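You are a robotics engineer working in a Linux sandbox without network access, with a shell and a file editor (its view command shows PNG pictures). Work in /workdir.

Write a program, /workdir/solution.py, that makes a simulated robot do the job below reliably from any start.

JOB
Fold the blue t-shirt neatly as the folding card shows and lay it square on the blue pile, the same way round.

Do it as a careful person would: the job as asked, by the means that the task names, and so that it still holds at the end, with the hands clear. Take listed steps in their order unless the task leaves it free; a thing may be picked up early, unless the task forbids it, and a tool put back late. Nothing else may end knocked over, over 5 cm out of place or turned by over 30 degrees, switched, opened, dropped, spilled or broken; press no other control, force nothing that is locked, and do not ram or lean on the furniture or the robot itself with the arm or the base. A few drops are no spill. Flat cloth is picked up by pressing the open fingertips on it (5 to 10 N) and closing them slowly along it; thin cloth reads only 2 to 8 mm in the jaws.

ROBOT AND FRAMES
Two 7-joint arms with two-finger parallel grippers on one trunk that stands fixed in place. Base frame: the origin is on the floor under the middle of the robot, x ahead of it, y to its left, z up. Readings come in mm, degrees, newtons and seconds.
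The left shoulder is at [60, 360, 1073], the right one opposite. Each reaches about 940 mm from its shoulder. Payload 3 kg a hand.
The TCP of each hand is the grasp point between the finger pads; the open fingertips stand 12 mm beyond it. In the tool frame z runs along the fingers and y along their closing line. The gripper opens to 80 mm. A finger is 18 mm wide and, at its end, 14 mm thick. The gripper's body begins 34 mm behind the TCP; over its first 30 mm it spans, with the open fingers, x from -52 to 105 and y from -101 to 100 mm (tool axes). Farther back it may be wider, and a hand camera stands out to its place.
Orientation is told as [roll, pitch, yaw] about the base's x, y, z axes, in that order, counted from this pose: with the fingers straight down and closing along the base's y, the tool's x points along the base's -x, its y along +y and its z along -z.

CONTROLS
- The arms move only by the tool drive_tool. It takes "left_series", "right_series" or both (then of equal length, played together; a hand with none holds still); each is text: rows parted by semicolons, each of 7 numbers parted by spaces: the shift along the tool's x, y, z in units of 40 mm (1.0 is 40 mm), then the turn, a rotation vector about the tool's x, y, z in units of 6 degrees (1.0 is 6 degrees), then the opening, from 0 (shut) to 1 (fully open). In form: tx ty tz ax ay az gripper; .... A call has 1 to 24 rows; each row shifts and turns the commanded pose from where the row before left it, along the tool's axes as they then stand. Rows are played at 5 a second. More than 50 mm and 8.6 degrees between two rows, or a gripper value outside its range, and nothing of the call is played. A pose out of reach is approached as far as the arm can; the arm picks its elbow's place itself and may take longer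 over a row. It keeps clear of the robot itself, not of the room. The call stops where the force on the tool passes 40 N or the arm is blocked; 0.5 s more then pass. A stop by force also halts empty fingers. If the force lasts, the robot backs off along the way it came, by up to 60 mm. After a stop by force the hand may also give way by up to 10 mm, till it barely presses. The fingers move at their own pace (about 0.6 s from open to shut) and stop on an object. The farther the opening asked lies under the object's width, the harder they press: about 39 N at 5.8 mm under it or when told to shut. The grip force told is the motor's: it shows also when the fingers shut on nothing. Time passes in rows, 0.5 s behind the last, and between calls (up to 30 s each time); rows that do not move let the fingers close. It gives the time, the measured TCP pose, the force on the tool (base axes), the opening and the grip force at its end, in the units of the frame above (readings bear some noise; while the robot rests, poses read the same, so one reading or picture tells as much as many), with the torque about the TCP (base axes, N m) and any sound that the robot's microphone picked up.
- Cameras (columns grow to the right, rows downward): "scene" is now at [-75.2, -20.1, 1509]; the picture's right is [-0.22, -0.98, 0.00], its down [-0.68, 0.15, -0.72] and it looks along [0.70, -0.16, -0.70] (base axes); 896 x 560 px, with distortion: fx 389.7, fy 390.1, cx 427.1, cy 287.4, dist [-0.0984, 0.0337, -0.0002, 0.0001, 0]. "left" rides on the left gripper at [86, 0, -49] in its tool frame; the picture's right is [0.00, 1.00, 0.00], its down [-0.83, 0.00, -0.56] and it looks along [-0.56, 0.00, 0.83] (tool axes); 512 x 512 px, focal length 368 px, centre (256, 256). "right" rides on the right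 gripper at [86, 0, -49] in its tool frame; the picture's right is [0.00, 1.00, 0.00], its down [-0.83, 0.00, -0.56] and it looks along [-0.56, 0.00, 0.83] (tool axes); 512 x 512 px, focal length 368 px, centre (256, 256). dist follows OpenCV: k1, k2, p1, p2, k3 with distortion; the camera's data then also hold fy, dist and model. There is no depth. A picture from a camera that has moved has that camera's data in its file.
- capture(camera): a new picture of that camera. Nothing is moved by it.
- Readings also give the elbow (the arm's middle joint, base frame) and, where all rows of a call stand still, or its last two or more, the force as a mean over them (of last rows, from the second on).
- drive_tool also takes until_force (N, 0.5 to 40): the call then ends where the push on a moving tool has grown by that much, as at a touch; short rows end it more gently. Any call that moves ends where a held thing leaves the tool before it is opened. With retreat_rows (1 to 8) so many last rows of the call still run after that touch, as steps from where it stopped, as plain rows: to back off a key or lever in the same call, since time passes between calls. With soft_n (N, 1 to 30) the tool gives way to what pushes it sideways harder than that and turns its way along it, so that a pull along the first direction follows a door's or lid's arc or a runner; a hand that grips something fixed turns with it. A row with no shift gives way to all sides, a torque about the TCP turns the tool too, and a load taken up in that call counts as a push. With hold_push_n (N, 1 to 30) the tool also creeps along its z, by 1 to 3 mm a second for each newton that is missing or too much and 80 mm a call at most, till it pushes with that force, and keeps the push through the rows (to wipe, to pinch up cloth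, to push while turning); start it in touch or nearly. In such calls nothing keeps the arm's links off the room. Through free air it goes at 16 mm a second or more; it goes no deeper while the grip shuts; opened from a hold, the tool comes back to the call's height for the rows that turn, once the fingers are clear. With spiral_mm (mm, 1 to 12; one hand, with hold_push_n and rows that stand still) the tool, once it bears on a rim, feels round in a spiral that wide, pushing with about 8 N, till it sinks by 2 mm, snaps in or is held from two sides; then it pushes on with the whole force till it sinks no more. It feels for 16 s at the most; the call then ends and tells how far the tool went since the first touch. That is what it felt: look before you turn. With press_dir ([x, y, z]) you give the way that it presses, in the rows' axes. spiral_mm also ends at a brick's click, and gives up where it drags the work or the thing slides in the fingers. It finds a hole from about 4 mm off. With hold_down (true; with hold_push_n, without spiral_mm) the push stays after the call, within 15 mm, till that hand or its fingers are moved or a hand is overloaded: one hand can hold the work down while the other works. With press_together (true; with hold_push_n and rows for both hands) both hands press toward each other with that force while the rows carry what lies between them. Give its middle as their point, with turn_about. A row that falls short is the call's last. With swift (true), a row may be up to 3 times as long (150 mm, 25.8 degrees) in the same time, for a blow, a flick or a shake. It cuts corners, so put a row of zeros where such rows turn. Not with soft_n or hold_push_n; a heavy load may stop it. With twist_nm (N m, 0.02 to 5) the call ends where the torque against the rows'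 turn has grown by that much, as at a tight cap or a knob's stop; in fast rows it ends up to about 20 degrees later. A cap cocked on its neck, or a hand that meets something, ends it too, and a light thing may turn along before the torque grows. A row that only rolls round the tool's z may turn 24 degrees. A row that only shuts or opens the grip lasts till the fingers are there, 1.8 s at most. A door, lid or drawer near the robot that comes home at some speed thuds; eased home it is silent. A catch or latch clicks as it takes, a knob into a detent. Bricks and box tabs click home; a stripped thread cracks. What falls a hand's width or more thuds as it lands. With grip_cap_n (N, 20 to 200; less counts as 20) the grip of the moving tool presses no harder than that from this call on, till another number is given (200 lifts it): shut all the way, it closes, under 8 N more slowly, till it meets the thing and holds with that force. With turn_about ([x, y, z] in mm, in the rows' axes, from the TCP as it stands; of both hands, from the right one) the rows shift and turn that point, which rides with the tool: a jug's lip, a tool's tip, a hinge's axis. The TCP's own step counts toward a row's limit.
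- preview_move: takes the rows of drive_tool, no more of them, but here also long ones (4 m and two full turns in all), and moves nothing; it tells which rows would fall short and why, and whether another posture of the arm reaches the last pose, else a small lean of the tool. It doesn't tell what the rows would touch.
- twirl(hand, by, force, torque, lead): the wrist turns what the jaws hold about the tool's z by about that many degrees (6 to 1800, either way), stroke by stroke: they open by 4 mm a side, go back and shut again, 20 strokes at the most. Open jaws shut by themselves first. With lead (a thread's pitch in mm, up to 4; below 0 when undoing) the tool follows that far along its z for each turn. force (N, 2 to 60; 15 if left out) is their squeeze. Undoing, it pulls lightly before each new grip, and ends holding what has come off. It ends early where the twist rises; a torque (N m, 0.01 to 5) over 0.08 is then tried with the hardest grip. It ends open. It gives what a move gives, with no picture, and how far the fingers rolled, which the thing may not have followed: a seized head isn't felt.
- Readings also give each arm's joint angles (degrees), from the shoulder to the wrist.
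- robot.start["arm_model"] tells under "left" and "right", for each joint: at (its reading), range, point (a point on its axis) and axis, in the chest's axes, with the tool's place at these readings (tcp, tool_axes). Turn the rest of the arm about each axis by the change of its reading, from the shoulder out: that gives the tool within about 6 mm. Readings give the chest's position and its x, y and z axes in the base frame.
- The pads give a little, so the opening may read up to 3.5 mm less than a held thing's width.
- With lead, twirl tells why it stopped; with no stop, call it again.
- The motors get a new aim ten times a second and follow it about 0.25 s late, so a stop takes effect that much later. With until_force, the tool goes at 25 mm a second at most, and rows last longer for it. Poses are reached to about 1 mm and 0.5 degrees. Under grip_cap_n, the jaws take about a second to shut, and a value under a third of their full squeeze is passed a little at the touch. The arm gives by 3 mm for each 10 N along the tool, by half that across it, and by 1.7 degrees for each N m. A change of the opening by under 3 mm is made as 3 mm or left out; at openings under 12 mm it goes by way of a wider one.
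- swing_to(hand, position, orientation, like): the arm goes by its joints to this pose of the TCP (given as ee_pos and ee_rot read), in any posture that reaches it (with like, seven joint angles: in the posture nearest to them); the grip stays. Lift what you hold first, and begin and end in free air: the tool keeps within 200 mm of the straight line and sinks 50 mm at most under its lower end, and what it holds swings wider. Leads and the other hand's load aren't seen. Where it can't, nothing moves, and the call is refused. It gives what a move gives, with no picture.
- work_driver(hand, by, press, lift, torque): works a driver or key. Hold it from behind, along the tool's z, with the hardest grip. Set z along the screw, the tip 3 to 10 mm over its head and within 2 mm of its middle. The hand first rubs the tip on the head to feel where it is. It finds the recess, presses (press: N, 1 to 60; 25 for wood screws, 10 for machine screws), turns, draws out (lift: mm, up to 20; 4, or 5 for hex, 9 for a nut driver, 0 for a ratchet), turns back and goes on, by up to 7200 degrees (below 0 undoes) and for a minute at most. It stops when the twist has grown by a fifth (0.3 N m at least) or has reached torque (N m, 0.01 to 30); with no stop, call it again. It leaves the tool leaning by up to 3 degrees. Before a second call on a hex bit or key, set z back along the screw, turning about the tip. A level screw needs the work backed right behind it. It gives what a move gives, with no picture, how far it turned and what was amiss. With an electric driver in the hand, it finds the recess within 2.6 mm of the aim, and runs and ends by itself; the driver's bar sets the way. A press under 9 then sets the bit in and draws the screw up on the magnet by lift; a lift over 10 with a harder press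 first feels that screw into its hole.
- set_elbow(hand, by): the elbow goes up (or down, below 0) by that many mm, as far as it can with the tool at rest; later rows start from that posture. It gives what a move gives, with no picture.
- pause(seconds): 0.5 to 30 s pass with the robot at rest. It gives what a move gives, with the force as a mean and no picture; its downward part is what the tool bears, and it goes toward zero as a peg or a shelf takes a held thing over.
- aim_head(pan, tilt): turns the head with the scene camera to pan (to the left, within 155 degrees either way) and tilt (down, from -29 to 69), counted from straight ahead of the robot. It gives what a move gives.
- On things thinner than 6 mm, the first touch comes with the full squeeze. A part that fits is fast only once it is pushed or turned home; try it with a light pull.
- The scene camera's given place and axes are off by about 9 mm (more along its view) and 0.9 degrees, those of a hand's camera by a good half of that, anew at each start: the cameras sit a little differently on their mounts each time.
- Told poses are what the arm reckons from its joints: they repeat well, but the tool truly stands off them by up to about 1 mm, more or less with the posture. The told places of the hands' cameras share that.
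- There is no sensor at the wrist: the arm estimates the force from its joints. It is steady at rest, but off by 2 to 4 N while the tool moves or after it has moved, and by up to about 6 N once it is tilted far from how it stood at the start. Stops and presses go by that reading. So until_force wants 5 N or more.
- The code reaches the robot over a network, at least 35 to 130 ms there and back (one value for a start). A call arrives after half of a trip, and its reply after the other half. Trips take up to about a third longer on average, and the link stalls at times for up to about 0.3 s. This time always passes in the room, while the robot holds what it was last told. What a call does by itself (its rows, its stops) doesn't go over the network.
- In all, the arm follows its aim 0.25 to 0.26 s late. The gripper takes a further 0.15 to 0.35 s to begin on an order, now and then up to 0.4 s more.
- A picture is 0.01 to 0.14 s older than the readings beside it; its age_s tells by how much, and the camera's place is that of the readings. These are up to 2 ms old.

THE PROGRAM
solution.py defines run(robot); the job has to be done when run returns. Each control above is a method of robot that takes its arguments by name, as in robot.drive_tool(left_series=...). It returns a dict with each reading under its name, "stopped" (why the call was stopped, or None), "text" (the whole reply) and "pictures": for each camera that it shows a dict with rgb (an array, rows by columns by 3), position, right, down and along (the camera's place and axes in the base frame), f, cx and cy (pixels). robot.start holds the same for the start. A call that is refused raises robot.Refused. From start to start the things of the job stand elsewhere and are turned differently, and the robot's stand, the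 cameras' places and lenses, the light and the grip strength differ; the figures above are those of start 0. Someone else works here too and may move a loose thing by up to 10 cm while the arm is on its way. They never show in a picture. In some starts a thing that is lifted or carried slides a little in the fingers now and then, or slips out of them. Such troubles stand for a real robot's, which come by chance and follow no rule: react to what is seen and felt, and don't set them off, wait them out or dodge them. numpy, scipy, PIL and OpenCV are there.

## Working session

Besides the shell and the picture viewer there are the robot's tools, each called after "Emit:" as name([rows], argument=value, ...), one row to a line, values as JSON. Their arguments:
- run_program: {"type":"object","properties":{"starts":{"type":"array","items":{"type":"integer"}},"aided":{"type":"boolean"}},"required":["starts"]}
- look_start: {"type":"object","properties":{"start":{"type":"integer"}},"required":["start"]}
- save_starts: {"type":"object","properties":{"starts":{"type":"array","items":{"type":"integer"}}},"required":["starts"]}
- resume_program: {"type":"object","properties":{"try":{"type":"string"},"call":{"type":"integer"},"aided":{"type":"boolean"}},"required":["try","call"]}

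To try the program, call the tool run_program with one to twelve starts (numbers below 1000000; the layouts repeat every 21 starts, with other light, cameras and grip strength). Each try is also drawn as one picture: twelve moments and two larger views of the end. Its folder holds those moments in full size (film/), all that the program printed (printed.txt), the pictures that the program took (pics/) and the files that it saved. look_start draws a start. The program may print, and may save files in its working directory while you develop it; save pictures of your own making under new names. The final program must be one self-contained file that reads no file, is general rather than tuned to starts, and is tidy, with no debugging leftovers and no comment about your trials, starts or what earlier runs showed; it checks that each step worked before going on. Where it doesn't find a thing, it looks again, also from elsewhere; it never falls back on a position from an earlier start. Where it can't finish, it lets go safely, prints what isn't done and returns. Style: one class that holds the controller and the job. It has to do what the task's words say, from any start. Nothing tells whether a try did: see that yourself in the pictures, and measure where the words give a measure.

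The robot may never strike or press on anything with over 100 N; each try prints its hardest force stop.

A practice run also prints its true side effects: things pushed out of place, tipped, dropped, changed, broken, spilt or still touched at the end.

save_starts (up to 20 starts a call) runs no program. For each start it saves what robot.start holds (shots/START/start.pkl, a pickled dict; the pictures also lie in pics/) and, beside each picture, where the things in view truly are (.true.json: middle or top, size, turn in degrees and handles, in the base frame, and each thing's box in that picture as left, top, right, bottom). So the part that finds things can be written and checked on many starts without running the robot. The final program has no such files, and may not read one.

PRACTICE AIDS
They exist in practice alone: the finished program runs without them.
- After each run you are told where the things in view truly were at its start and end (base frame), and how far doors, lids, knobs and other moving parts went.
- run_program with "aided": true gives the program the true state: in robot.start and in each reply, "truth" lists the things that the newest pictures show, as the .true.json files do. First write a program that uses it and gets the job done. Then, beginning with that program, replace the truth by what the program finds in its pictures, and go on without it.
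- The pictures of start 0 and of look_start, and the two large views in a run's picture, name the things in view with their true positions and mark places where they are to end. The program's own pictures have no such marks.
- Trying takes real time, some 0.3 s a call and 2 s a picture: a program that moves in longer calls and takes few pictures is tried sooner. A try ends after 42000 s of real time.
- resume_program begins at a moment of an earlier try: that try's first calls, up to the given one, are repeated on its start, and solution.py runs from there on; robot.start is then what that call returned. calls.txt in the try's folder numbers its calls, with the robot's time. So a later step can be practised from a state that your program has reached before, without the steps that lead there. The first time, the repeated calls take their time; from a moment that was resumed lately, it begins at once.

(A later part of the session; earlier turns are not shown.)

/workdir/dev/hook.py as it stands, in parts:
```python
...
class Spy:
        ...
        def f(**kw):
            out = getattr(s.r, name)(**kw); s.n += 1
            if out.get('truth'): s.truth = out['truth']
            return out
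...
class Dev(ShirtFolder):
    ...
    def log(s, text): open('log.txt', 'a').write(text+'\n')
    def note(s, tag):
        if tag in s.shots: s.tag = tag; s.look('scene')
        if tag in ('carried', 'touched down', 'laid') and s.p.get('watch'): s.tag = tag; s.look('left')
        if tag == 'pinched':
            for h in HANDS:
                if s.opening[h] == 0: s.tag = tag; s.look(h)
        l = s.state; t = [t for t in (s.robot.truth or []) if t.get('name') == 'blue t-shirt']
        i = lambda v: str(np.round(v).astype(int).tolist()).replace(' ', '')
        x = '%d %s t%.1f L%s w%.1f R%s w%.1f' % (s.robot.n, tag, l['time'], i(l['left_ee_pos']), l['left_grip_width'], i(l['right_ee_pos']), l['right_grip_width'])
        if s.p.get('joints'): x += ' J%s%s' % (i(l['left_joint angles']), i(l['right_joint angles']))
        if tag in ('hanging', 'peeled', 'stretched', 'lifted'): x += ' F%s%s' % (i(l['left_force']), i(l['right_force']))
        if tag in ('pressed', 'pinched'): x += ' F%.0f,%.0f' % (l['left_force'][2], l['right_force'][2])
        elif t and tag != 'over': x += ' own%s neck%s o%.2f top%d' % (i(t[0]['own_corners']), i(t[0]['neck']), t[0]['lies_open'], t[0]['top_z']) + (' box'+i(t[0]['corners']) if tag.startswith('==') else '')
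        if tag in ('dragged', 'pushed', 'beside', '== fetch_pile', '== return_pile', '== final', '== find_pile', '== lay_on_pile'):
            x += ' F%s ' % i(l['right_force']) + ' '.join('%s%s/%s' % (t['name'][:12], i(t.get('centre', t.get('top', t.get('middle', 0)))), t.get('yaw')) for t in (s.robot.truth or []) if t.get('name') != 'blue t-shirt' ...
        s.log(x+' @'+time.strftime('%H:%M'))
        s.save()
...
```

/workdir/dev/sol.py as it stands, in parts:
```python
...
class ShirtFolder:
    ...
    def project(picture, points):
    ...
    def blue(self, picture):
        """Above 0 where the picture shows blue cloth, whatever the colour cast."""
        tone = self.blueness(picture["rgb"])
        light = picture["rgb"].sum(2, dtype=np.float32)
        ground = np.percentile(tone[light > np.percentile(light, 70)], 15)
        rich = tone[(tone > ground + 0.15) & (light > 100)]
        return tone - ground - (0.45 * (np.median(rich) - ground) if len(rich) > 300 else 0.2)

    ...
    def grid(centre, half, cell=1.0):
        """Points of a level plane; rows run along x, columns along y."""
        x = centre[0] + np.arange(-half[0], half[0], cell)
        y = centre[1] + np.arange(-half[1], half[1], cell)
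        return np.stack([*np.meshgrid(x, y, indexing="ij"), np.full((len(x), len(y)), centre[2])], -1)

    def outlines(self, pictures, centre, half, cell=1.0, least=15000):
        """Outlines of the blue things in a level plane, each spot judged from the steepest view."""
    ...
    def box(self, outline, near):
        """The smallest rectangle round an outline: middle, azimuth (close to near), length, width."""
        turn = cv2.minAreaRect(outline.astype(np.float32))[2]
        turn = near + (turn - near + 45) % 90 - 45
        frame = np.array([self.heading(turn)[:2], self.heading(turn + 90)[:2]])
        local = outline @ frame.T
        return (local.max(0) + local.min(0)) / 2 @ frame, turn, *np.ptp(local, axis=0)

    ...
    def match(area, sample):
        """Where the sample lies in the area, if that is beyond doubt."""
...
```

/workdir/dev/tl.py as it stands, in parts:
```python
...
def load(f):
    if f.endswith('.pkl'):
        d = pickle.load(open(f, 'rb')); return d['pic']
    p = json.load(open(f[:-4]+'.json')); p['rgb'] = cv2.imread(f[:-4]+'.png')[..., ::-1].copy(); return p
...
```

```bash
cd /workdir; tail -22 runs/027_start5/log.txt | cut -c1-400; tail -22 runs/027_start5/calls.txt; ls runs/027_start5/v | tail -8; python - <<E
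import cv2,glob,numpy as np
fs=sorted(glob.glob('runs/027_start5/v/*.jpg'))[-4:]+['runs/027_start5/film/'+f for f in sorted(__import__('os').listdir('runs/027_start5/film'))[-2:]]
print(fs)
ims=[cv2.resize(cv2.imread(f),(500,500)) for f in fs[-6:]]
cv2.imwrite('pics/a.jpg',np.vstack([np.hstack(ims[:3]),np.hstack(ims[3:])]))
E
```

```text
87 viewed t113.9 L[620,232,1120] w80.0 R[620,-151,1120] w80.0 J[10,8,3,100,1,80,12][18,12,2,94,3,81,19] own[[735,328,742],[633,323,741],[728,-174,741],[635,-196,755]] neck[680,-311,742] o0.53 top765 @04:23
90 over t121.7 L[760,37,765] w64.0 R[563,49,767] w64.0 J[11,69,23,59,-26,57,-148][52,42,-14,112,-25,14,70] @04:24
91 pressed t122.7 L[759,39,762] w64.0 R[564,47,762] w64.0 J[11,68,23,59,-26,57,-148][52,43,-14,112,-25,13,70] F1,2 @04:24
94 pinched t128.2 L[759,38,758] w7.4 R[567,48,760] w7.0 J[11,69,23,59,-26,56,-148][51,44,-13,111,-25,13,69] F6,7 @04:27
96 lifted t132.9 L[761,370,1133] w7.0 R[565,359,1131] w6.7 J[-35,36,41,70,4,82,-181][51,47,8,54,-12,41,66] F[1,-1,1][2,1,0] own[[768,392,830],[593,397,849],[656,393,850],[691,385,852]] neck[672,381,770] o0.08 top1144 @04:30
97 laid t136.4 L[760,39,778] w6.9 R[565,40,777] w6.7 J[12,66,20,60,-22,57,-146][49,40,-12,114,-29,12,68] own[[770,308,743],[577,297,758],[646,289,746],[688,286,748]] neck[666,343,745] o0.27 top789 @04:32
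98 opened t137.7 L[759,40,778] w23.8 R[563,40,776] w23.8 J[12,66,20,61,-22,57,-146][49,40,-12,114,-29,12,69] own[[770,308,743],[577,298,757],[646,289,745],[688,286,747]] neck[666,343,745] o0.27 top787 @04:32
99 == fold_hem t139.3 L[759,0,893] w23.8 R[564,0,892] w23.8 J[16,60,22,53,-21,70,-145][44,22,-8,123,-26,21,60] own[[770,308,743],[577,298,757],[646,289,745],[688,286,747]] neck[666,343,745] o0.28 top785 box[[804,22,756],[830,304,753],[505,324,752],[526,21,757]] @04:33
   found ({'left': ([758.9,  38.5]), 'right': ([567.6,  47.5])}, -2.719381185726715, 281.5, 20.487315114722662)
109 dragged t150.6 L[500,451,1102] w23.8 R[702,-673,789] w79.5 J[-23,-19,11,134,4,65,-94][-11,53,-19,84,21,47,-82] own[[770,308,743],[577,298,757],[646,289,745],[688,286,747]] neck[666,343,745] o0.28 top785 F[1,3,4] folded blue [709,-683,768]/-89.0 folded blue [715,-691,749]/-92.0 folding card[1048,-861,879]/-100.0 @04:34
Traceback (most recent call last):
  File "solution.py", line 826, in stages
    s.tag = s.stage = n.replace('_', ''); s.found = None; getattr(s, n)(); s.note('== '+n)
                                                          ~~~~~~~~~~~~~^^
  File "solution.py", line 694, in fetch_pile
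    self.find_pile()
    ~~~~~~~~~~~~~~^^
  File "solution.py", line 460, in find_pile
    raise self.Failed("the pile was not found")
<run_path>.ShirtFolder.Failed: the pile was not found

edge 511.0 table 740.4
93 128.3 s capture
94 128.4 s capture
95 132.9 s drive_tool
96 133.0 s capture
97 136.4 s drive_tool
98 137.7 s drive_tool
99 139.3 s drive_tool
100 140.7 s drive_tool
101 142.4 s drive_tool
102 144.1 s drive_tool
103 144.2 s capture
104 145.1 s drive_tool
105 145.2 s capture
106 146.9 s drive_tool
107 148.4 s drive_tool
108 149.4 s drive_tool
109 150.6 s drive_tool
110 151.3 s drive_tool
111 153.3 s drive_tool
112 153.3 s capture
113 154.3 s drive_tool
114 154.3 s capture
103_fetchpile_right.cam
103_fetchpile_right.jpg
105_fetchpile_right.cam
105_fetchpile_right.jpg
112_fetchpile_right.cam
112_fetchpile_right.jpg
114_fetchpile_right.cam
114_fetchpile_right.jpg
['runs/027_start5/v/103_fetchpile_right.jpg', 'runs/027_start5/v/105_fetchpile_right.jpg', 'runs/027_start5/v/112_fetchpile_right.jpg', 'runs/027_start5/v/114_fetchpile_right.jpg', 'runs/027_start5/film/10_141s.png', 'runs/027_start5/film/11_154s.png']
```

View /workdir/pics/a.jpg

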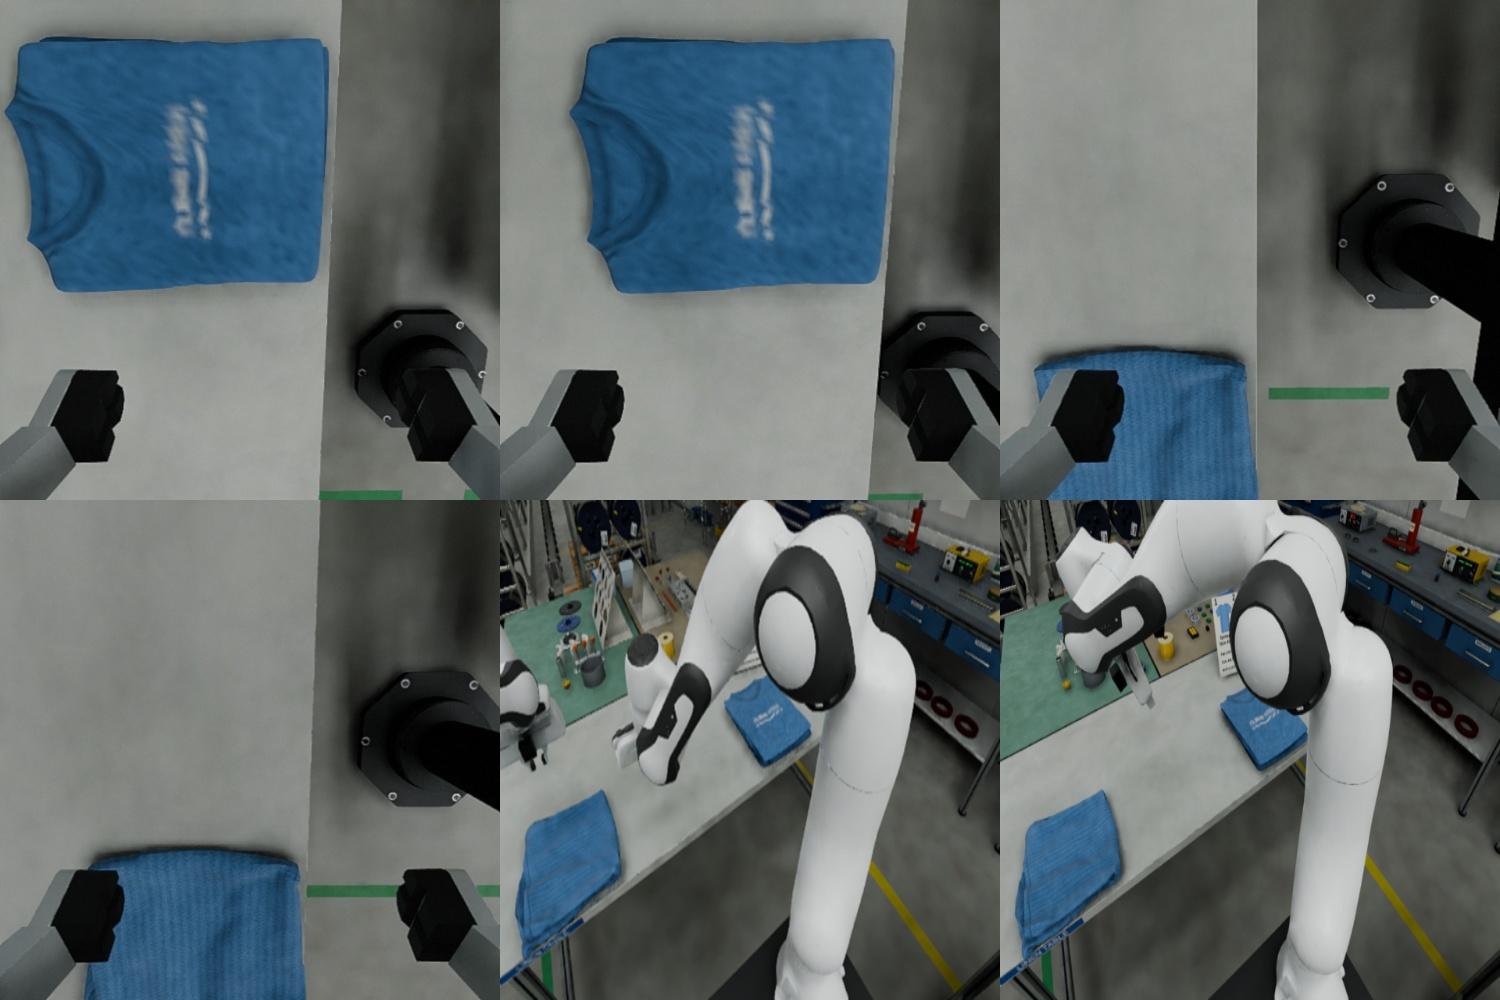

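```bash
cd /workdir; python - <<E
import cv2,glob,numpy as np,re
L=[]
for s,ns in ((5,(60,76,94)),(6,(60,76,92)),(8,(60,75,92)),(3,(60,76,108)),(11,(59,77,109)),(10,(59,91)),(9,(60,))):
    for n in ns:
        im=cv2.imread('runs/027_start%d/v/%03d_pinched_right.jpg'%(s,n))[250:512,100:412]
        w=[re.search(r'R\S+ w(\S+)',l).group(1) for l in open('runs/027_start%d/log.txt'%s) if l.startswith('%d pinched'%n)][0]
        im=cv2.convertScaleAbs(im,alpha=1.7); cv2.putText(im,'%d/%d w%s'%(s,n,w),(5,20),0,0.7,(0,255,255),2); L.append(im)
cv2.imwrite('pics/a.jpg',np.vstack([np.hstack(L[i:i+6]) for i in (0,6,12)]))
E
```

```text
(no output)
```

View /workdir/pics/a.jpg

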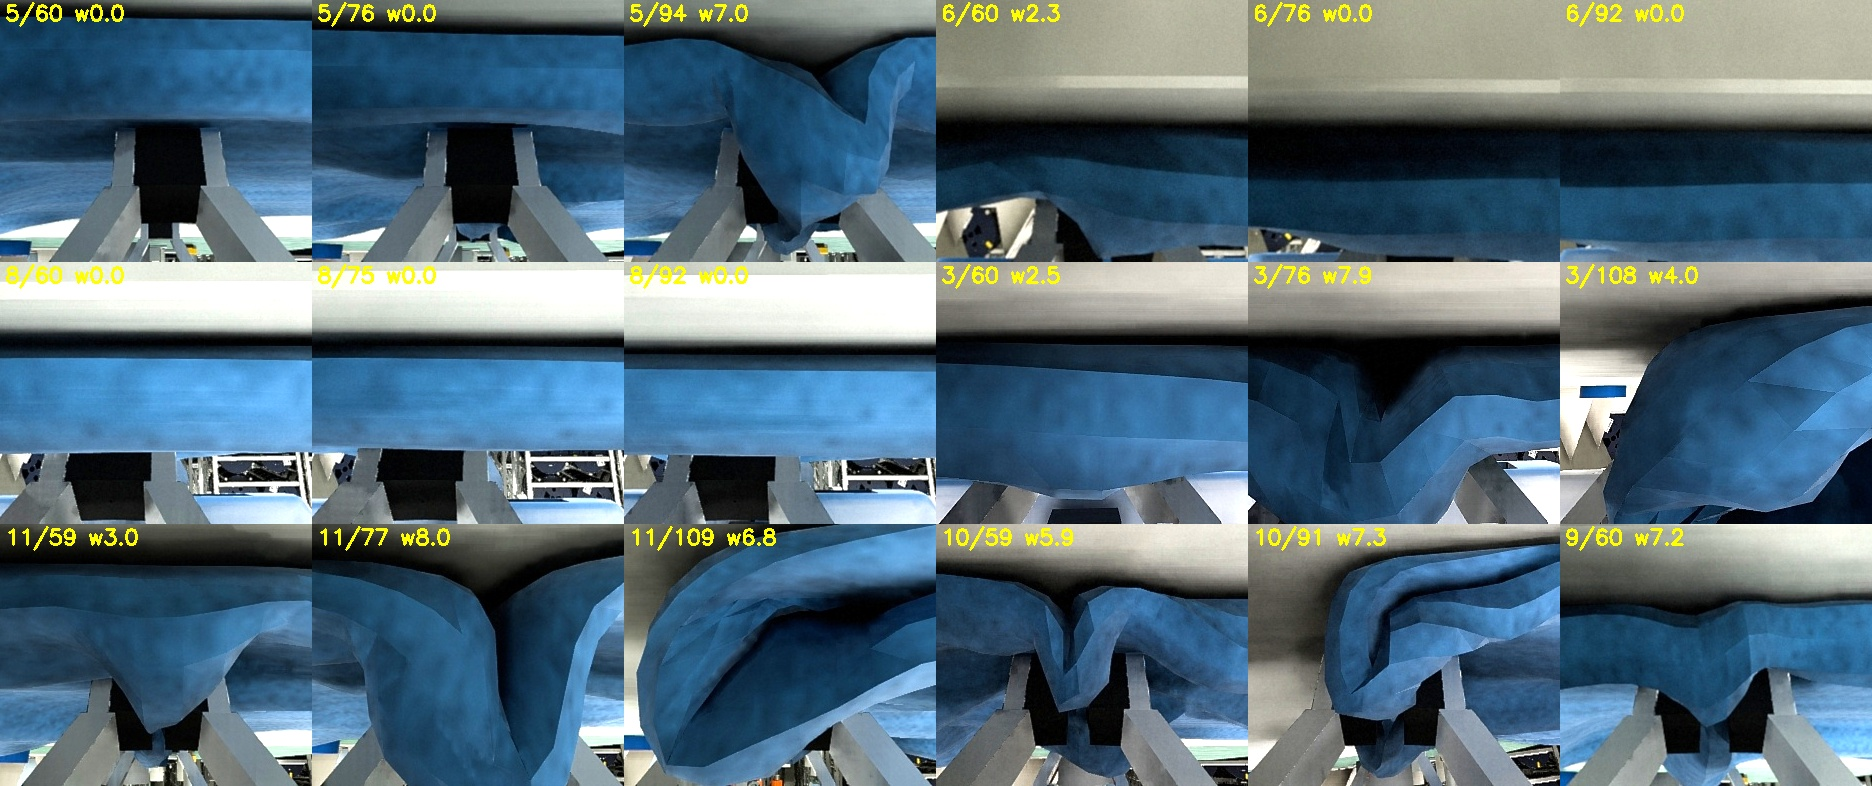

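```bash
cd /workdir; cat > dev/pinches.py <<'E'
import glob,re,pickle,sys,numpy as np
rows=[]
for b in sys.argv[1].split(','):
  for d in sorted(glob.glob('runs/%s_start*'%b)):
    prev=None
    for l in open(d+'/log.txt'):
        m=re.match(r'(\d+) (pressed|pinched) t(\S+) L\S+ w(\S+) R\S+ w(\S+).* F(\S+),(\S+)',l)
        if not m: continue
        if m.group(2)=='pressed': prev=m; continue
        s=pickle.load(open(d+'/state%03d.pkl'%int(m.group(1)),'rb'))
        for k,h in enumerate(('left','right')):
            if s['opening'][h]!=0: continue
            p,a=s['aim'][h]; tip=p+12*a[:,2]
            low=tip[2]-9*abs(a[2,0])-s['table']
            rows.append((s.get('stage'),h,np.degrees(np.arcsin(a[2,0])),np.degrees(np.arcsin(a[2,1])),low,float(m.group(4+k)),float(m.group(3))-float(prev.group(3)),float(m.group(6+k)),d[5:],m.group(1),tip[0]-s['edge']))
for r in sorted(rows,key=lambda r:(r[0],r[1],abs(r[2]))):
    if len(sys.argv)>2 and not re.search(sys.argv[2],r[0]): continue
    print('%-9s %-5s lean%5.1f roll%5.1f low%4.1f w%4.1f dt%.1f F%2.0f %s/%s x%3.0f'%r)
E
python dev/pinches.py 027 "foldhem|layon" | pr -2 -t -w 190
```

```text
foldhem	  left	lean  0.0 roll	0.3 low 4.4 w 7.0 dt3.0 F 6 027_start10/59 x240		       foldhem	 right lean-31.3 roll  0.2 low 4.2 w 7.8 dt5.5 F 6 027_start1/60 x 67
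foldhem	  left	lean  0.0 roll	0.3 low 5.4 w 8.1 dt3.4 F 7 027_start2/60 x259		       foldhem	 right lean-32.1 roll  0.1 low 6.0 w 0.0 dt5.6 F 5 027_start6/76 x 66
foldhem	  left	lean  0.1 roll	0.4 low 7.7 w 6.8 dt5.7 F 6 027_start11/77 x231		       foldhem	 right lean-32.6 roll  0.2 low 5.6 w 0.0 dt5.6 F 5 027_start6/92 x 68
foldhem	  left	lean  0.1 roll -0.2 low 4.3 w 3.7 dt5.5 F 6 027_start5/76 x250		       foldhem	 right lean-33.3 roll  0.3 low 4.5 w 0.0 dt3.3 F 4 027_start8/75 x 74
foldhem	  left	lean  0.1 roll -0.1 low 4.0 w 7.2 dt5.7 F 7 027_start9/76 x261		       foldhem	 right lean-33.3 roll  0.3 low 4.3 w 0.0 dt5.6 F 6 027_start8/60 x 72
foldhem	  left	lean  0.3 roll	0.1 low 7.3 w 0.0 dt1.5 F 2 027_start5/60 x251		       foldhem	 right lean-34.2 roll  0.2 low 4.3 w 0.0 dt5.5 F 6 027_start8/92 x 77
foldhem	  left	lean  0.3 roll	0.5 low 4.3 w 4.3 dt5.6 F 6 027_start9/60 x260		       foldhem	 right lean-37.5 roll  0.4 low 4.1 w 2.5 dt5.6 F 6 027_start3/60 x 90
foldhem	  left	lean  0.3 roll	0.3 low 5.9 w 7.6 dt5.6 F 6 027_start11/59 x231		       foldhem	 right lean-37.8 roll  0.2 low 5.4 w 7.9 dt5.6 F 4 027_start3/76 x 91
foldhem	  left	lean  0.4 roll	0.1 low 5.6 w 7.4 dt5.5 F 6 027_start5/94 x248		       layonpile left  lean  0.0 roll -0.3 low11.6 w 6.5 dt5.6 F 6 027_start11/109 x237
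foldhem	  left	lean  1.2 roll	0.4 low 5.3 w 8.2 dt5.6 F 6 027_start3/76 x220		       layonpile left  lean -0.1 roll  0.2 low 9.0 w 6.0 dt5.6 F 6 027_start9/124 x261
foldhem	  left	lean  1.3 roll	0.3 low 5.5 w 5.8 dt5.6 F 6 027_start3/60 x218		       layonpile left  lean  0.2 roll  0.3 low 9.7 w 4.6 dt5.6 F 6 027_start9/108 x267
foldhem	  left	lean  5.4 roll -0.1 low 7.0 w 6.0 dt3.3 F 5 027_start8/75 x240		       layonpile left  lean  0.3 roll -6.0 low 7.0 w 8.4 dt5.6 F 6 027_start2/91 x262
foldhem	  left	lean  5.4 roll -0.1 low 4.3 w 8.3 dt5.5 F 6 027_start8/92 x239		       layonpile left  lean  0.3 roll -5.8 low 9.2 w 8.4 dt2.8 F 7 027_start10/91 x244
foldhem	  left	lean  6.3 roll	0.1 low 4.4 w 7.8 dt5.6 F 6 027_start8/60 x239		       layonpile left  lean  1.4 roll -0.1 low 8.4 w 8.2 dt5.6 F 6 027_start3/140 x231
foldhem	  left	lean  7.9 roll	0.4 low 4.9 w 8.0 dt5.6 F 6 027_start6/92 x247		       layonpile left  lean  2.1 roll -0.4 low 9.4 w 7.6 dt3.0 F 6 027_start3/124 x231
foldhem	  left	lean  8.0 roll	0.3 low 4.9 w 7.6 dt5.6 F 6 027_start6/76 x244		       layonpile left  lean  4.0 roll -6.3 low 6.7 w 3.6 dt3.2 F 5 027_start1/107 x244
foldhem	  left	lean  9.1 roll	0.0 low 4.6 w 6.5 dt5.5 F 6 027_start6/60 x243		       layonpile left  lean  5.1 roll -0.1 low 9.8 w 8.5 dt5.5 F 6 027_start3/108 x230
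foldhem	  left	lean 10.1 roll	0.4 low 4.0 w 5.2 dt5.5 F 6 027_start1/60 x244		       layonpile left  lean  7.0 roll -6.1 low 5.2 w 4.0 dt3.4 F 4 027_start1/91 x244
foldhem	  left	lean 10.2 roll	0.2 low 4.0 w 8.0 dt5.6 F 6 027_start4/60 x251		       layonpile left  lean 12.3 roll -5.9 low 7.9 w 7.4 dt2.4 F 5 027_start4/91 x253
foldhem	  left	lean 13.1 roll	0.2 low 4.1 w 6.5 dt2.6 F 6 027_start0/59 x260		       layonpile left  lean 17.0 roll  0.5 low 8.0 w 7.6 dt2.8 F 7 027_start0/90 x271
foldhem	  right lean-20.1 roll	0.1 low 3.9 w 0.0 dt5.5 F 7 027_start5/76 x 60		       layonpile right lean-20.7 roll  6.0 low 8.4 w 8.4 dt5.6 F 6 027_start2/91 x 53
foldhem	  right lean-20.2 roll	0.0 low 8.6 w 0.0 dt1.5 F 0 027_start5/60 x 56		       layonpile right lean-20.8 roll  0.2 low10.4 w 6.2 dt5.6 F 6 027_start9/124 x 47
foldhem	  right lean-20.5 roll	0.2 low 5.5 w 7.2 dt5.6 F 6 027_start9/60 x 55		       layonpile right lean-20.9 roll  0.1 low 9.6 w 6.7 dt5.6 F 6 027_start9/108 x 50
foldhem	  right lean-20.5 roll	0.2 low 4.7 w 7.0 dt5.5 F 7 027_start5/94 x 60		       layonpile right lean-21.4 roll  6.2 low 7.0 w 7.3 dt2.8 F 6 027_start10/91 x 70
foldhem	  right lean-20.8 roll	0.3 low 4.9 w 8.2 dt5.7 F 8 027_start9/76 x 54		       layonpile right lean-24.5 roll  0.5 low 8.1 w 6.8 dt5.6 F 6 027_start11/109 x 81
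foldhem	  right lean-20.9 roll	0.3 low 5.4 w 7.2 dt3.4 F 7 027_start2/60 x 50		       layonpile right lean-26.1 roll  6.4 low 7.1 w 5.8 dt2.4 F 6 027_start4/91 x 44
foldhem	  right lean-22.2 roll	0.5 low 3.3 w 5.9 dt3.0 F 6 027_start10/59 x 71		       layonpile right lean-28.4 roll  6.3 low 6.3 w 5.6 dt3.2 F 6 027_start1/107 x 55
foldhem	  right lean-23.2 roll	0.0 low 4.0 w 3.0 dt5.6 F 7 027_start11/59 x 76		       layonpile right lean-28.6 roll  6.0 low 6.7 w 6.0 dt3.4 F 4 027_start1/91 x 55
foldhem	  right lean-24.3 roll	0.2 low 4.3 w 8.0 dt5.7 F 6 027_start11/77 x 81		       layonpile right lean-29.3 roll -0.2 low 9.0 w 6.8 dt2.8 F 5 027_start0/90 x 58
foldhem	  right lean-26.2 roll	0.4 low 4.6 w 7.4 dt5.6 F 8 027_start4/60 x 41		       layonpile right lean-37.5 roll  0.3 low 8.9 w 4.0 dt5.5 F 4 027_start3/108 x 90
foldhem	  right lean-30.9 roll	0.0 low 5.8 w 2.3 dt5.5 F 6 027_start6/60 x 62		       layonpile right lean-37.7 roll -0.2 low 9.7 w 3.4 dt5.6 F 4 027_start3/140 x 91
foldhem	  right lean-31.1 roll	0.1 low 4.3 w 6.8 dt2.6 F 6 027_start0/59 x 63		       layonpile right lean-37.8 roll  0.2 low12.2 w 2.9 dt3.0 F 1 027_start3/124 x 89
```

```bash
cd /workdir; python dev/pinches.py 025,027 "take|foldfar" | pr -2 -t -w 190; cat runs/027_start7/log.txt | cut -c1-330 | sed -n 6,22p
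```

```text
foldfarside left  lean	0.0 roll  0.7 low 4.3 w 7.6 dt5.6 F 6 027_start1/45 x 52	       takeside	 left  lean -0.1 roll -0.2 low 6.1 w 3.7 dt5.5 F 6 027_start8/31 x223
foldfarside left  lean -0.0 roll  0.1 low 5.2 w 4.2 dt1.7 F 6 025_start2/50 x 90	       takeside	 left  lean -0.1 roll -0.2 low 6.6 w 3.9 dt5.5 F 6 025_start8/35 x222
foldfarside left  lean -0.0 roll  0.3 low 5.4 w 4.5 dt2.0 F 6 027_start2/44 x 92	       takeside	 left  lean -0.1 roll -0.1 low 6.2 w 3.4 dt5.5 F 6 025_start11/35 x245
foldfarside left  lean	0.0 roll  0.2 low 5.1 w 7.4 dt5.6 F 6 027_start9/45 x 90	       takeside	 left  lean -0.1 roll  0.0 low 6.0 w 3.8 dt5.6 F 6 025_start4/35 x220
foldfarside left  lean -0.1 roll  0.1 low 6.7 w 3.9 dt2.3 F 6 027_start3/45 x 49	       takeside	 left  lean -0.1 roll -0.3 low 5.9 w 3.8 dt5.6 F 6 027_start9/31 x265
foldfarside left  lean -0.1 roll  0.3 low 5.1 w 3.4 dt1.9 F 7 027_start6/44 x 46	       takeside	 left  lean -0.2 roll -0.3 low 6.1 w 2.7 dt5.6 F 6 025_start2/35 x217
foldfarside left  lean -0.1 roll  0.0 low 4.8 w 3.8 dt1.6 F 6 025_start0/49 x 29	       takeside	 left  lean  0.2 roll -0.2 low 5.9 w 3.3 dt5.6 F 6 027_start2/31 x219
foldfarside left  lean -0.1 roll  0.0 low 5.5 w 3.2 dt1.7 F 5 027_start8/44 x 44	       takeside	 left  lean -0.3 roll  0.1 low 6.3 w 2.6 dt5.6 F 6 027_start4/31 x222
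foldfarside left  lean	0.1 roll  0.5 low 4.3 w 8.0 dt5.6 F 6 027_start0/44 x 44	       takeside	 left  lean  0.3 roll  0.3 low 6.2 w 3.0 dt5.6 F 6 027_start11/31 x244
foldfarside left  lean	0.2 roll -0.1 low 4.4 w 5.2 dt1.5 F 6 025_start1/50 x 26	       takeside	 left  lean -0.3 roll  0.3 low 6.9 w 2.6 dt5.6 F 6 025_start9/35 x265
foldfarside left  lean	0.2 roll  0.4 low 5.0 w 3.8 dt1.6 F 6 025_start11/51 x 80	       takeside	 left  lean -0.4 roll  0.1 low 6.5 w 2.7 dt5.5 F 6 025_start7/35 x235
foldfarside left  lean	0.2 roll  0.0 low 4.5 w 3.8 dt1.2 F 6 025_start4/49 x 25	       takeside	 left  lean -5.8 roll  0.0 low 5.9 w 2.4 dt5.6 F 6 025_start5/35 x261
foldfarside left  lean -0.2 roll  0.3 low 5.3 w 3.8 dt1.3 F 5 025_start6/51 x 34	       takeside	 left  lean -5.9 roll  0.0 low 5.6 w 2.6 dt1.7 F 5 027_start5/31 x261
foldfarside left  lean	0.2 roll  0.2 low 5.9 w 3.4 dt1.8 F 5 027_start11/44 x 91	       takeside	 left  lean-14.9 roll  0.3 low 5.6 w 2.3 dt5.6 F 7 025_start0/35 x251
foldfarside left  lean	0.2 roll  0.1 low 5.7 w 4.3 dt2.1 F 6 025_start9/51 x 84	       takeside	 left  lean-16.8 roll  0.0 low 6.1 w 2.3 dt1.4 F 6 027_start0/31 x253
foldfarside left  lean	0.2 roll  0.2 low 4.9 w 4.2 dt1.6 F 6 027_start4/44 x 45	       takeside	 left  lean-21.0 roll  4.1 low 6.8 w 2.8 dt5.5 F 6 025_start1/35 x265
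foldfarside left  lean -0.3 roll  0.4 low 4.2 w 4.1 dt1.9 F 5 027_start10/44 x100	       takeside	 left  lean-21.0 roll  0.4 low 4.7 w 3.0 dt5.6 F 6 027_start10/31 x329
foldfarside left  lean	0.3 roll  0.5 low 4.4 w 4.1 dt1.6 F 6 025_start10/50 x 79	       takeside	 left  lean-21.2 roll -0.2 low 5.6 w 2.7 dt5.5 F 6 027_start6/31 x281
foldfarside left  lean	0.3 roll  0.3 low 4.8 w 3.7 dt1.8 F 6 025_start8/51 x 23	       takeside	 left  lean-21.4 roll  0.2 low 5.3 w 2.8 dt5.6 F 7 027_start1/31 x266
foldfarside left  lean -0.4 roll  0.4 low 4.4 w 4.0 dt2.3 F 7 025_start5/50 x 74	       takeside	 left  lean-21.5 roll -0.3 low 4.6 w 3.1 dt5.6 F 6 027_start3/31 x290
foldfarside left  lean	0.4 roll  0.3 low 4.7 w 8.6 dt5.5 F 6 027_start5/45 x 96	       takeside	 left  lean-22.2 roll  7.6 low 7.9 w 1.9 dt5.6 F 6 025_start6/35 x281
foldfarside left  lean	0.5 roll  0.0 low 4.5 w 4.3 dt2.2 F 7 025_start7/51 x 91	       takeside	 left  lean-22.8 roll 10.8 low 8.7 w 2.2 dt5.6 F 5 025_start10/35 x331
foldfarside left  lean	1.1 roll  1.9 low80.1 w 0.0 dt1.1 F 1 025_start3/50 x  7	       takeside	 left  lean-23.2 roll 11.6 low 8.1 w 0.0 dt5.6 F 6 025_start3/35 x292
foldfarside right lean	0.0 roll  0.1 low 7.3 w 3.6 dt1.7 F 6 025_start2/50 x 82	       takeside	 right lean  0.0 roll  0.2 low 2.8 w 3.4 dt5.6 F 6 025_start5/35 x 88
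foldfarside right lean	0.0 roll -0.4 low 4.0 w 3.5 dt1.2 F 6 025_start4/49 x 34	       takeside	 right lean  0.0 roll  0.0 low 3.0 w 2.4 dt1.7 F 6 027_start5/31 x 89
foldfarside right lean	0.0 roll -0.2 low 6.0 w 4.1 dt5.6 F 6 027_start9/45 x 99	       takeside	 right lean -0.1 roll  0.1 low 1.6 w 3.5 dt5.6 F 6 027_start10/31 x128
foldfarside right lean -0.0 roll -0.4 low 4.0 w 3.5 dt1.6 F 5 027_start4/44 x 50	       takeside	 right lean  0.1 roll -0.1 low 3.6 w 3.0 dt5.5 F 6 027_start6/31 x101
foldfarside right lean -0.1 roll -0.1 low 4.7 w 4.2 dt2.0 F 6 027_start2/44 x102	       takeside	 right lean  0.1 roll  0.3 low 3.0 w 3.2 dt5.6 F 6 025_start4/35 x 68
foldfarside right lean -0.1 roll -0.3 low 3.8 w 3.6 dt1.5 F 5 025_start1/50 x 39	       takeside	 right lean -0.1 roll -0.0 low 2.9 w 1.9 dt1.4 F 4 027_start0/31 x 78
foldfarside right lean	0.1 roll -0.1 low 4.2 w 3.7 dt1.8 F 7 025_start8/51 x 44	       takeside	 right lean  0.1 roll -0.3 low 3.3 w 2.7 dt5.5 F 6 025_start7/35 x 45
foldfarside right lean -0.1 roll -0.3 low 4.4 w 4.0 dt5.6 F 6 027_start1/45 x 54	       takeside	 right lean -0.1 roll -0.3 low 3.1 w 3.2 dt5.5 F 6 025_start8/35 x 71
foldfarside right lean -0.1 roll -0.3 low 4.3 w 3.3 dt2.3 F 6 027_start3/45 x 43	       takeside	 right lean -0.1 roll  0.4 low 2.6 w 3.6 dt5.5 F 6 025_start1/35 x 71
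foldfarside right lean	0.1 roll -0.2 low 3.8 w 4.1 dt1.6 F 6 025_start10/50 x 92	       takeside	 right lean -0.2 roll  0.2 low 2.8 w 2.4 dt5.6 F 6 025_start3/35 x 95
foldfarside right lean -0.1 roll -0.3 low 3.7 w 3.4 dt5.6 F 6 027_start0/44 x 45	       takeside	 right lean -0.2 roll -0.1 low 2.8 w 1.9 dt5.5 F 6 025_start11/35 x 84
foldfarside right lean	0.1 roll -0.3 low 4.7 w 4.5 dt2.3 F 6 025_start5/50 x107	       takeside	 right lean -0.3 roll  0.1 low 3.2 w 3.6 dt5.6 F 6 025_start9/35 x102
foldfarside right lean	0.1 roll -0.3 low 5.4 w 3.4 dt2.1 F 6 025_start9/51 x 98	       takeside	 right lean -0.3 roll -0.1 low 1.9 w 2.4 dt5.6 F 6 025_start10/35 x128
foldfarside right lean -0.2 roll -0.0 low38.2 w 0.0 dt1.1 F 2 025_start3/50 x 58	       takeside	 right lean -0.3 roll  0.2 low 3.0 w 0.8 dt5.5 F 6 027_start7/31 x 46
foldfarside right lean -0.2 roll -0.1 low 5.5 w 3.6 dt2.2 F 6 025_start7/51 x 91	       takeside	 right lean -0.3 roll  0.0 low 3.4 w 1.9 dt5.6 F 5 027_start9/31 x101
foldfarside right lean -0.2 roll  0.0 low 3.9 w 3.4 dt1.6 F 7 025_start0/49 x 43	       takeside	 right lean -0.3 roll  0.1 low 2.4 w 3.4 dt5.6 F 6 025_start0/35 x 75
foldfarside right lean -0.2 roll  0.0 low 4.1 w 3.0 dt1.6 F 7 025_start11/51 x 90	       takeside	 right lean -0.3 roll -0.0 low 3.1 w 3.1 dt5.5 F 5 027_start8/31 x 69
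foldfarside right lean -0.2 roll -0.2 low 4.6 w 4.2 dt1.3 F 6 025_start6/51 x 39	       takeside	 right lean -0.4 roll -0.2 low 2.5 w 3.0 dt5.6 F 7 027_start11/31 x 84
foldfarside right lean -0.2 roll -0.5 low 4.5 w 3.6 dt1.7 F 5 027_start8/44 x 46	       takeside	 right lean -0.4 roll  0.1 low 2.6 w 3.5 dt5.6 F 6 027_start4/31 x 70
foldfarside right lean -0.3 roll -0.4 low 3.3 w 3.8 dt1.9 F 5 027_start10/44 x 94	       takeside	 right lean -0.4 roll  0.3 low 3.1 w 3.6 dt5.6 F 5 025_start2/35 x 31
foldfarside right lean	0.3 roll -0.1 low 5.2 w 3.2 dt5.5 F 7 027_start5/45 x110	       takeside	 right lean -0.4 roll  0.4 low 3.0 w 2.9 dt5.6 F 6 027_start3/31 x 97
foldfarside right lean -0.3 roll -0.3 low 5.2 w 3.8 dt1.9 F 5 027_start6/44 x 45	       takeside	 right lean -0.4 roll  0.1 low 3.5 w 3.3 dt5.6 F 6 027_start2/31 x 32
foldfarside right lean -0.4 roll -0.3 low 4.5 w 3.4 dt1.8 F 5 027_start11/44 x106	       takeside	 right lean -0.5 roll  0.2 low 3.5 w 3.0 dt5.6 F 6 025_start6/35 x100
takeside  left	lean  0.0 roll	0.3 low 5.7 w 2.7 dt5.5 F 7 027_start7/31 x238		       takeside	 right lean -0.6 roll  0.0 low 2.4 w 3.6 dt5.6 F 6 027_start1/31 x 71
27 over t23.2 L[746,-8,761] w30.2 R[555,-281,760] w30.4 J[26,69,5,55,-6,56,-64][15,29,-5,134,8,18,8] @03:54
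28 pressed t24.2 L[746,-8,759] w30.2 R[555,-279,759] w30.4 J[26,69,5,55,-6,56,-64][15,29,-4,135,8,16,8] F4,3 @03:55
31 pinched t29.7 L[747,-8,758] w2.7 R[554,-279,755] w0.8 J[26,69,5,54,-6,56,-64][15,30,-4,134,8,16,8] F7,6 @03:58
31 == take_side t29.7 L[747,-8,758] w2.7 R[554,-279,755] w0.8 J[26,69,5,54,-6,56,-64][15,30,-4,134,8,16,8] own[[749,15,754],[730,5,741],[786,-146,771],[542,-288,742]] neck[698,-404,747] o0.31 top796 box[[749,30,741],[551,6,757],[632,-506,751],[707,-505,760]] @03:58
   found (([749.3,  15.2]), ([ 543. , -264.6]), 10.848674585821405)
32 hanging t33.3 L[643,183,1487] w2.7 R[641,-362,1489] w0.8 J[14,-4,6,79,-15,64,-68][15,-11,-13,86,-5,60,-88] F[-1,-1,-3][0,2,2] own[[647,207,1484],[569,241,1045],[769,160,741],[589,262,949]] neck[579,62,800] o0.09 top1487 @04:00
33 spread t37.5 L[501,282,776] w2.5 R[389,-249,776] w0.8 J[-2,22,9,145,-14,14,-69][26,14,-3,163,14,3,-81] own[[501,306,769],[902,320,742],[725,202,741],[791,274,741]] neck[716,61,742] o0.24 top820 @04:03
33 == spread t37.5 L[501,282,776] w2.5 R[389,-249,776] w0.8 J[-2,22,9,145,-14,14,-69][26,14,-3,163,14,3,-81] own[[501,306,769],[902,320,742],[725,202,741],[791,274,741]] neck[716,61,742] o0.24 top820 box[[906,147,774],[911,326,746],[495,305,754],[652,86,756]] @04:03
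35 opened t42.1 L[671,282,769] w24.4 R[812,-251,768] w23.8 J[-3,40,10,110,-13,31,-74][13,62,-7,66,8,52,-120] own[[678,305,759],[902,320,742],[726,202,741],[790,274,741]] neck[716,61,742] o0.22 top819 @04:06
36 == fold_near_side t44.5 L[671,282,883] w24.5 R[811,-251,883] w23.8 J[-6,26,14,113,-10,42,-77][14,51,-9,70,8,60,-120] own[[689,296,762],[902,320,742],[726,202,741],[790,274,741]] neck[716,61,742] o0.22 top819 box[[908,147,772],[912,326,743],[577,315,750],[652,86,756]] @04:07
40 viewed t48.9 L[618,191,1120] w79.9 R[618,-199,1121] w79.7 J[8,10,9,98,1,81,16][14,9,2,98,2,81,15] own[[689,296,762],[902,320,742],[726,202,741],[790,274,741]] neck[716,61,742] o0.22 top819 @04:07
43 viewed t50.2 L[617,190,1119] w79.9 R[617,-200,1120] w79.7 J[8,9,9,98,1,80,17][14,8,2,99,2,80,15] own[[689,296,762],[902,320,742],[726,202,741],[790,274,741]] neck[716,61,742] o0.22 top819 @04:07
46 viewed t51.5 L[617,190,1120] w79.9 R[617,-200,1120] w79.7 J[8,9,9,98,1,81,17][14,8,2,99,2,80,15] own[[689,296,762],[902,320,742],[726,202,741],[790,274,741]] neck[716,61,742] o0.22 top819 @04:07
Traceback (most recent call last):
  File "solution.py", line 826, in stages
    s.tag = s.stage = n.replace('_', ''); s.found = None; getattr(s, n)(); s.note('== '+n)
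                                                          ~~~~~~~~~~~~~^^
```

```bash
cd /workdir; cat > dev/hm.py <<'E'
"""height map of the top of the stack from the last pair of right-camera views: hm.py batch [tag]"""
import sys,glob,pickle,cv2,re,numpy as np
exec(open('dev/sol.py').read())
def load(f):
    p=pickle.load(open(f[:-4]+'.cam','rb')); p['rgb']=cv2.imread(f)[...,::-1]; p['free']=np.unpackbits(p['free']).reshape(p['rgb'].shape[:2]); return p
s=ShirtFolder.__new__(ShirtFolder); tiles=[]
tag=sys.argv[2] if len(sys.argv)>2 else 'returnpile'
for d in sorted(glob.glob('runs/%s_start*'%sys.argv[1]),key=lambda d:int(d.split('start')[1])):
    fs=sorted(glob.glob(d+'/v/*_%s_right.jpg'%tag))
    if len(fs)<2: continue
    n=int(fs[1].split('/')[-1][:3]); st=pickle.load(open([f for f in sorted(glob.glob(d+'/state*.pkl')) if int(f[-7:-4])<=n][-1],'rb'))
    l=[l for l in open(d+'/log.txt') if '== lay_on_pile' in l][0]
    pc=[np.array(eval(m)) for m in re.findall(r'folded blue (\[.*?\])',l)]; yaw=[float(m) for m in re.findall(r'folded blue \[.*?\]/(\S+)',l)]
    k=int(np.argmax([p[2] for p in pc])); pc=pc[k]; yaw=yaw[k]+90
    P=[load(fs[1]),load(fs[0])]; c=np.array([pc[0],pc[1],800.])
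    plane=s.grid(c,(220,190),1.0); zs=np.arange(765,835,2.); cost=[]
    for z in zs:
        plane[...,2]=z; v=[]
        for p in P:
            g=cv2.remap(np.log(p['rgb'].sum(2,dtype=np.float32)+30),s.project(p,plane),None,cv2.INTER_LINEAR); g=cv2.GaussianBlur(g,(0,0),.9); g-=cv2.GaussianBlur(g,(0,0),4); v.append(g/np.sqrt(cv2.GaussianBlur(g*g,(0,0),5)+1e-6))
        cost.append(cv2.GaussianBlur(v[0]*v[1],(0,0),8))
    cost=np.array(cost); H=zs[cost.argmax(0)]; q=cost.max(0)
    plane[...,2]=798; px=s.project(P[0],plane); im=cv2.remap(np.ascontiguousarray(P[0]['rgb'][...,::-1]),px,None,cv2.INTER_LINEAR); m=cv2.remap(s.blue(P[0]),px,None,cv2.INTER_LINEAR)>0
    ok=(cv2.erode(m.astype(np.uint8),np.ones((21,21)))>0)&(q>.3)
    col=cv2.applyColorMap(np.clip((H-779)*6,0,255).astype(np.uint8),cv2.COLORMAP_JET)*ok[...,None]
    r=cv2.boxPoints(((190,220),(286,372),-yaw)).astype(np.int32); cv2.polylines(im,[r],True,(0,255,255),1)
    t=np.ascontiguousarray(np.vstack([im[::-1,::-1],col[::-1,::-1]]).astype(np.uint8))
    top=int(re.search(r'top(\d+)',l).group(1))
    o=s.outlines(P[:1],np.array([pc[0],pc[1],798.]),(250,220),least=50000)[0]; u=np.array([[np.cos(np.radians(yaw)),np.sin(np.radians(yaw))],[-np.sin(np.radians(yaw)),np.cos(np.radians(yaw))]]); o=(o-pc[:2])@u.T
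    txt='%s med %.0f p98 %.0f top %d'%(d.split('start')[1],np.median(H[ok])-779,np.percentile(H[ok],98)-779,top-779) if ok.any() else d
    print(txt,'x %.0f..%.0f y %.0f..%.0f'%(o[:,0].min(),o[:,0].max(),o[:,1].min(),o[:,1].max()),'box',[(np.array(b[:2])-pc[:2]).tolist() for b in eval(re.search(r'box(\S+)',l).group(1))],'neck',(np.array(eval(re.search(r'neck(\S+)',l).group(1)))-pc).tolist())
    cv2.putText(t,txt,(5,455),0,.6,(255,255,255),2); tiles.append(cv2.resize(t,None,fx=.75,fy=.75,interpolation=cv2.INTER_AREA))
while len(tiles)%6: tiles.append(tiles[0]*0)
cv2.imwrite('pics/a.jpg',np.vstack([np.hstack(tiles[i:i+6]) for i in range(0,len(tiles),6)]))
E
python dev/hm.py 027
```

```text
0 med 18 p98 52 top 39 x -196..191 y -169..170 box [[165, -163], [109, 175], [-185, 112], [-157, -158]] neck [177, 16, 12]
1 med 14 p98 52 top 35 x -184..186 y -177..183 box [[104, 207], [-158, 125], [-181, -133], [132, -195]] neck [179, -28, 12]
2 med 20 p98 44 top 38 x -186..191 y -161..170 box [[149, -171], [143, 162], [-168, 132], [-174, -137]] neck [181, -16, 12]
3 med 24 p98 40 top 51 x -177..195 y -163..142 box [[179, -156], [153, 154], [-157, 112], [-146, -143]] neck [196, -9, -7]
4 med 22 p98 32 top 34 x -188..195 y -167..149 box [[171, -160], [142, 148], [-175, 126], [-170, -153]] neck [187, -15, 12]
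9 med 18 p98 36 top 38 x -184..189 y -171..154 box [[176, -182], [153, 171], [-174, 125], [-161, -151]] neck [195, -7, -16]
10 med 24 p98 34 top 36 x -188..193 y -154..138 box [[166, -150], [162, 137], [-177, 123], [-167, -141]] neck [187, -7, 12]
11 med 24 p98 36 top 36 x -170..196 y -155..153 box [[198, -138], [150, 168], [-165, 115], [-149, -160]] neck [195, 7, -8]
```

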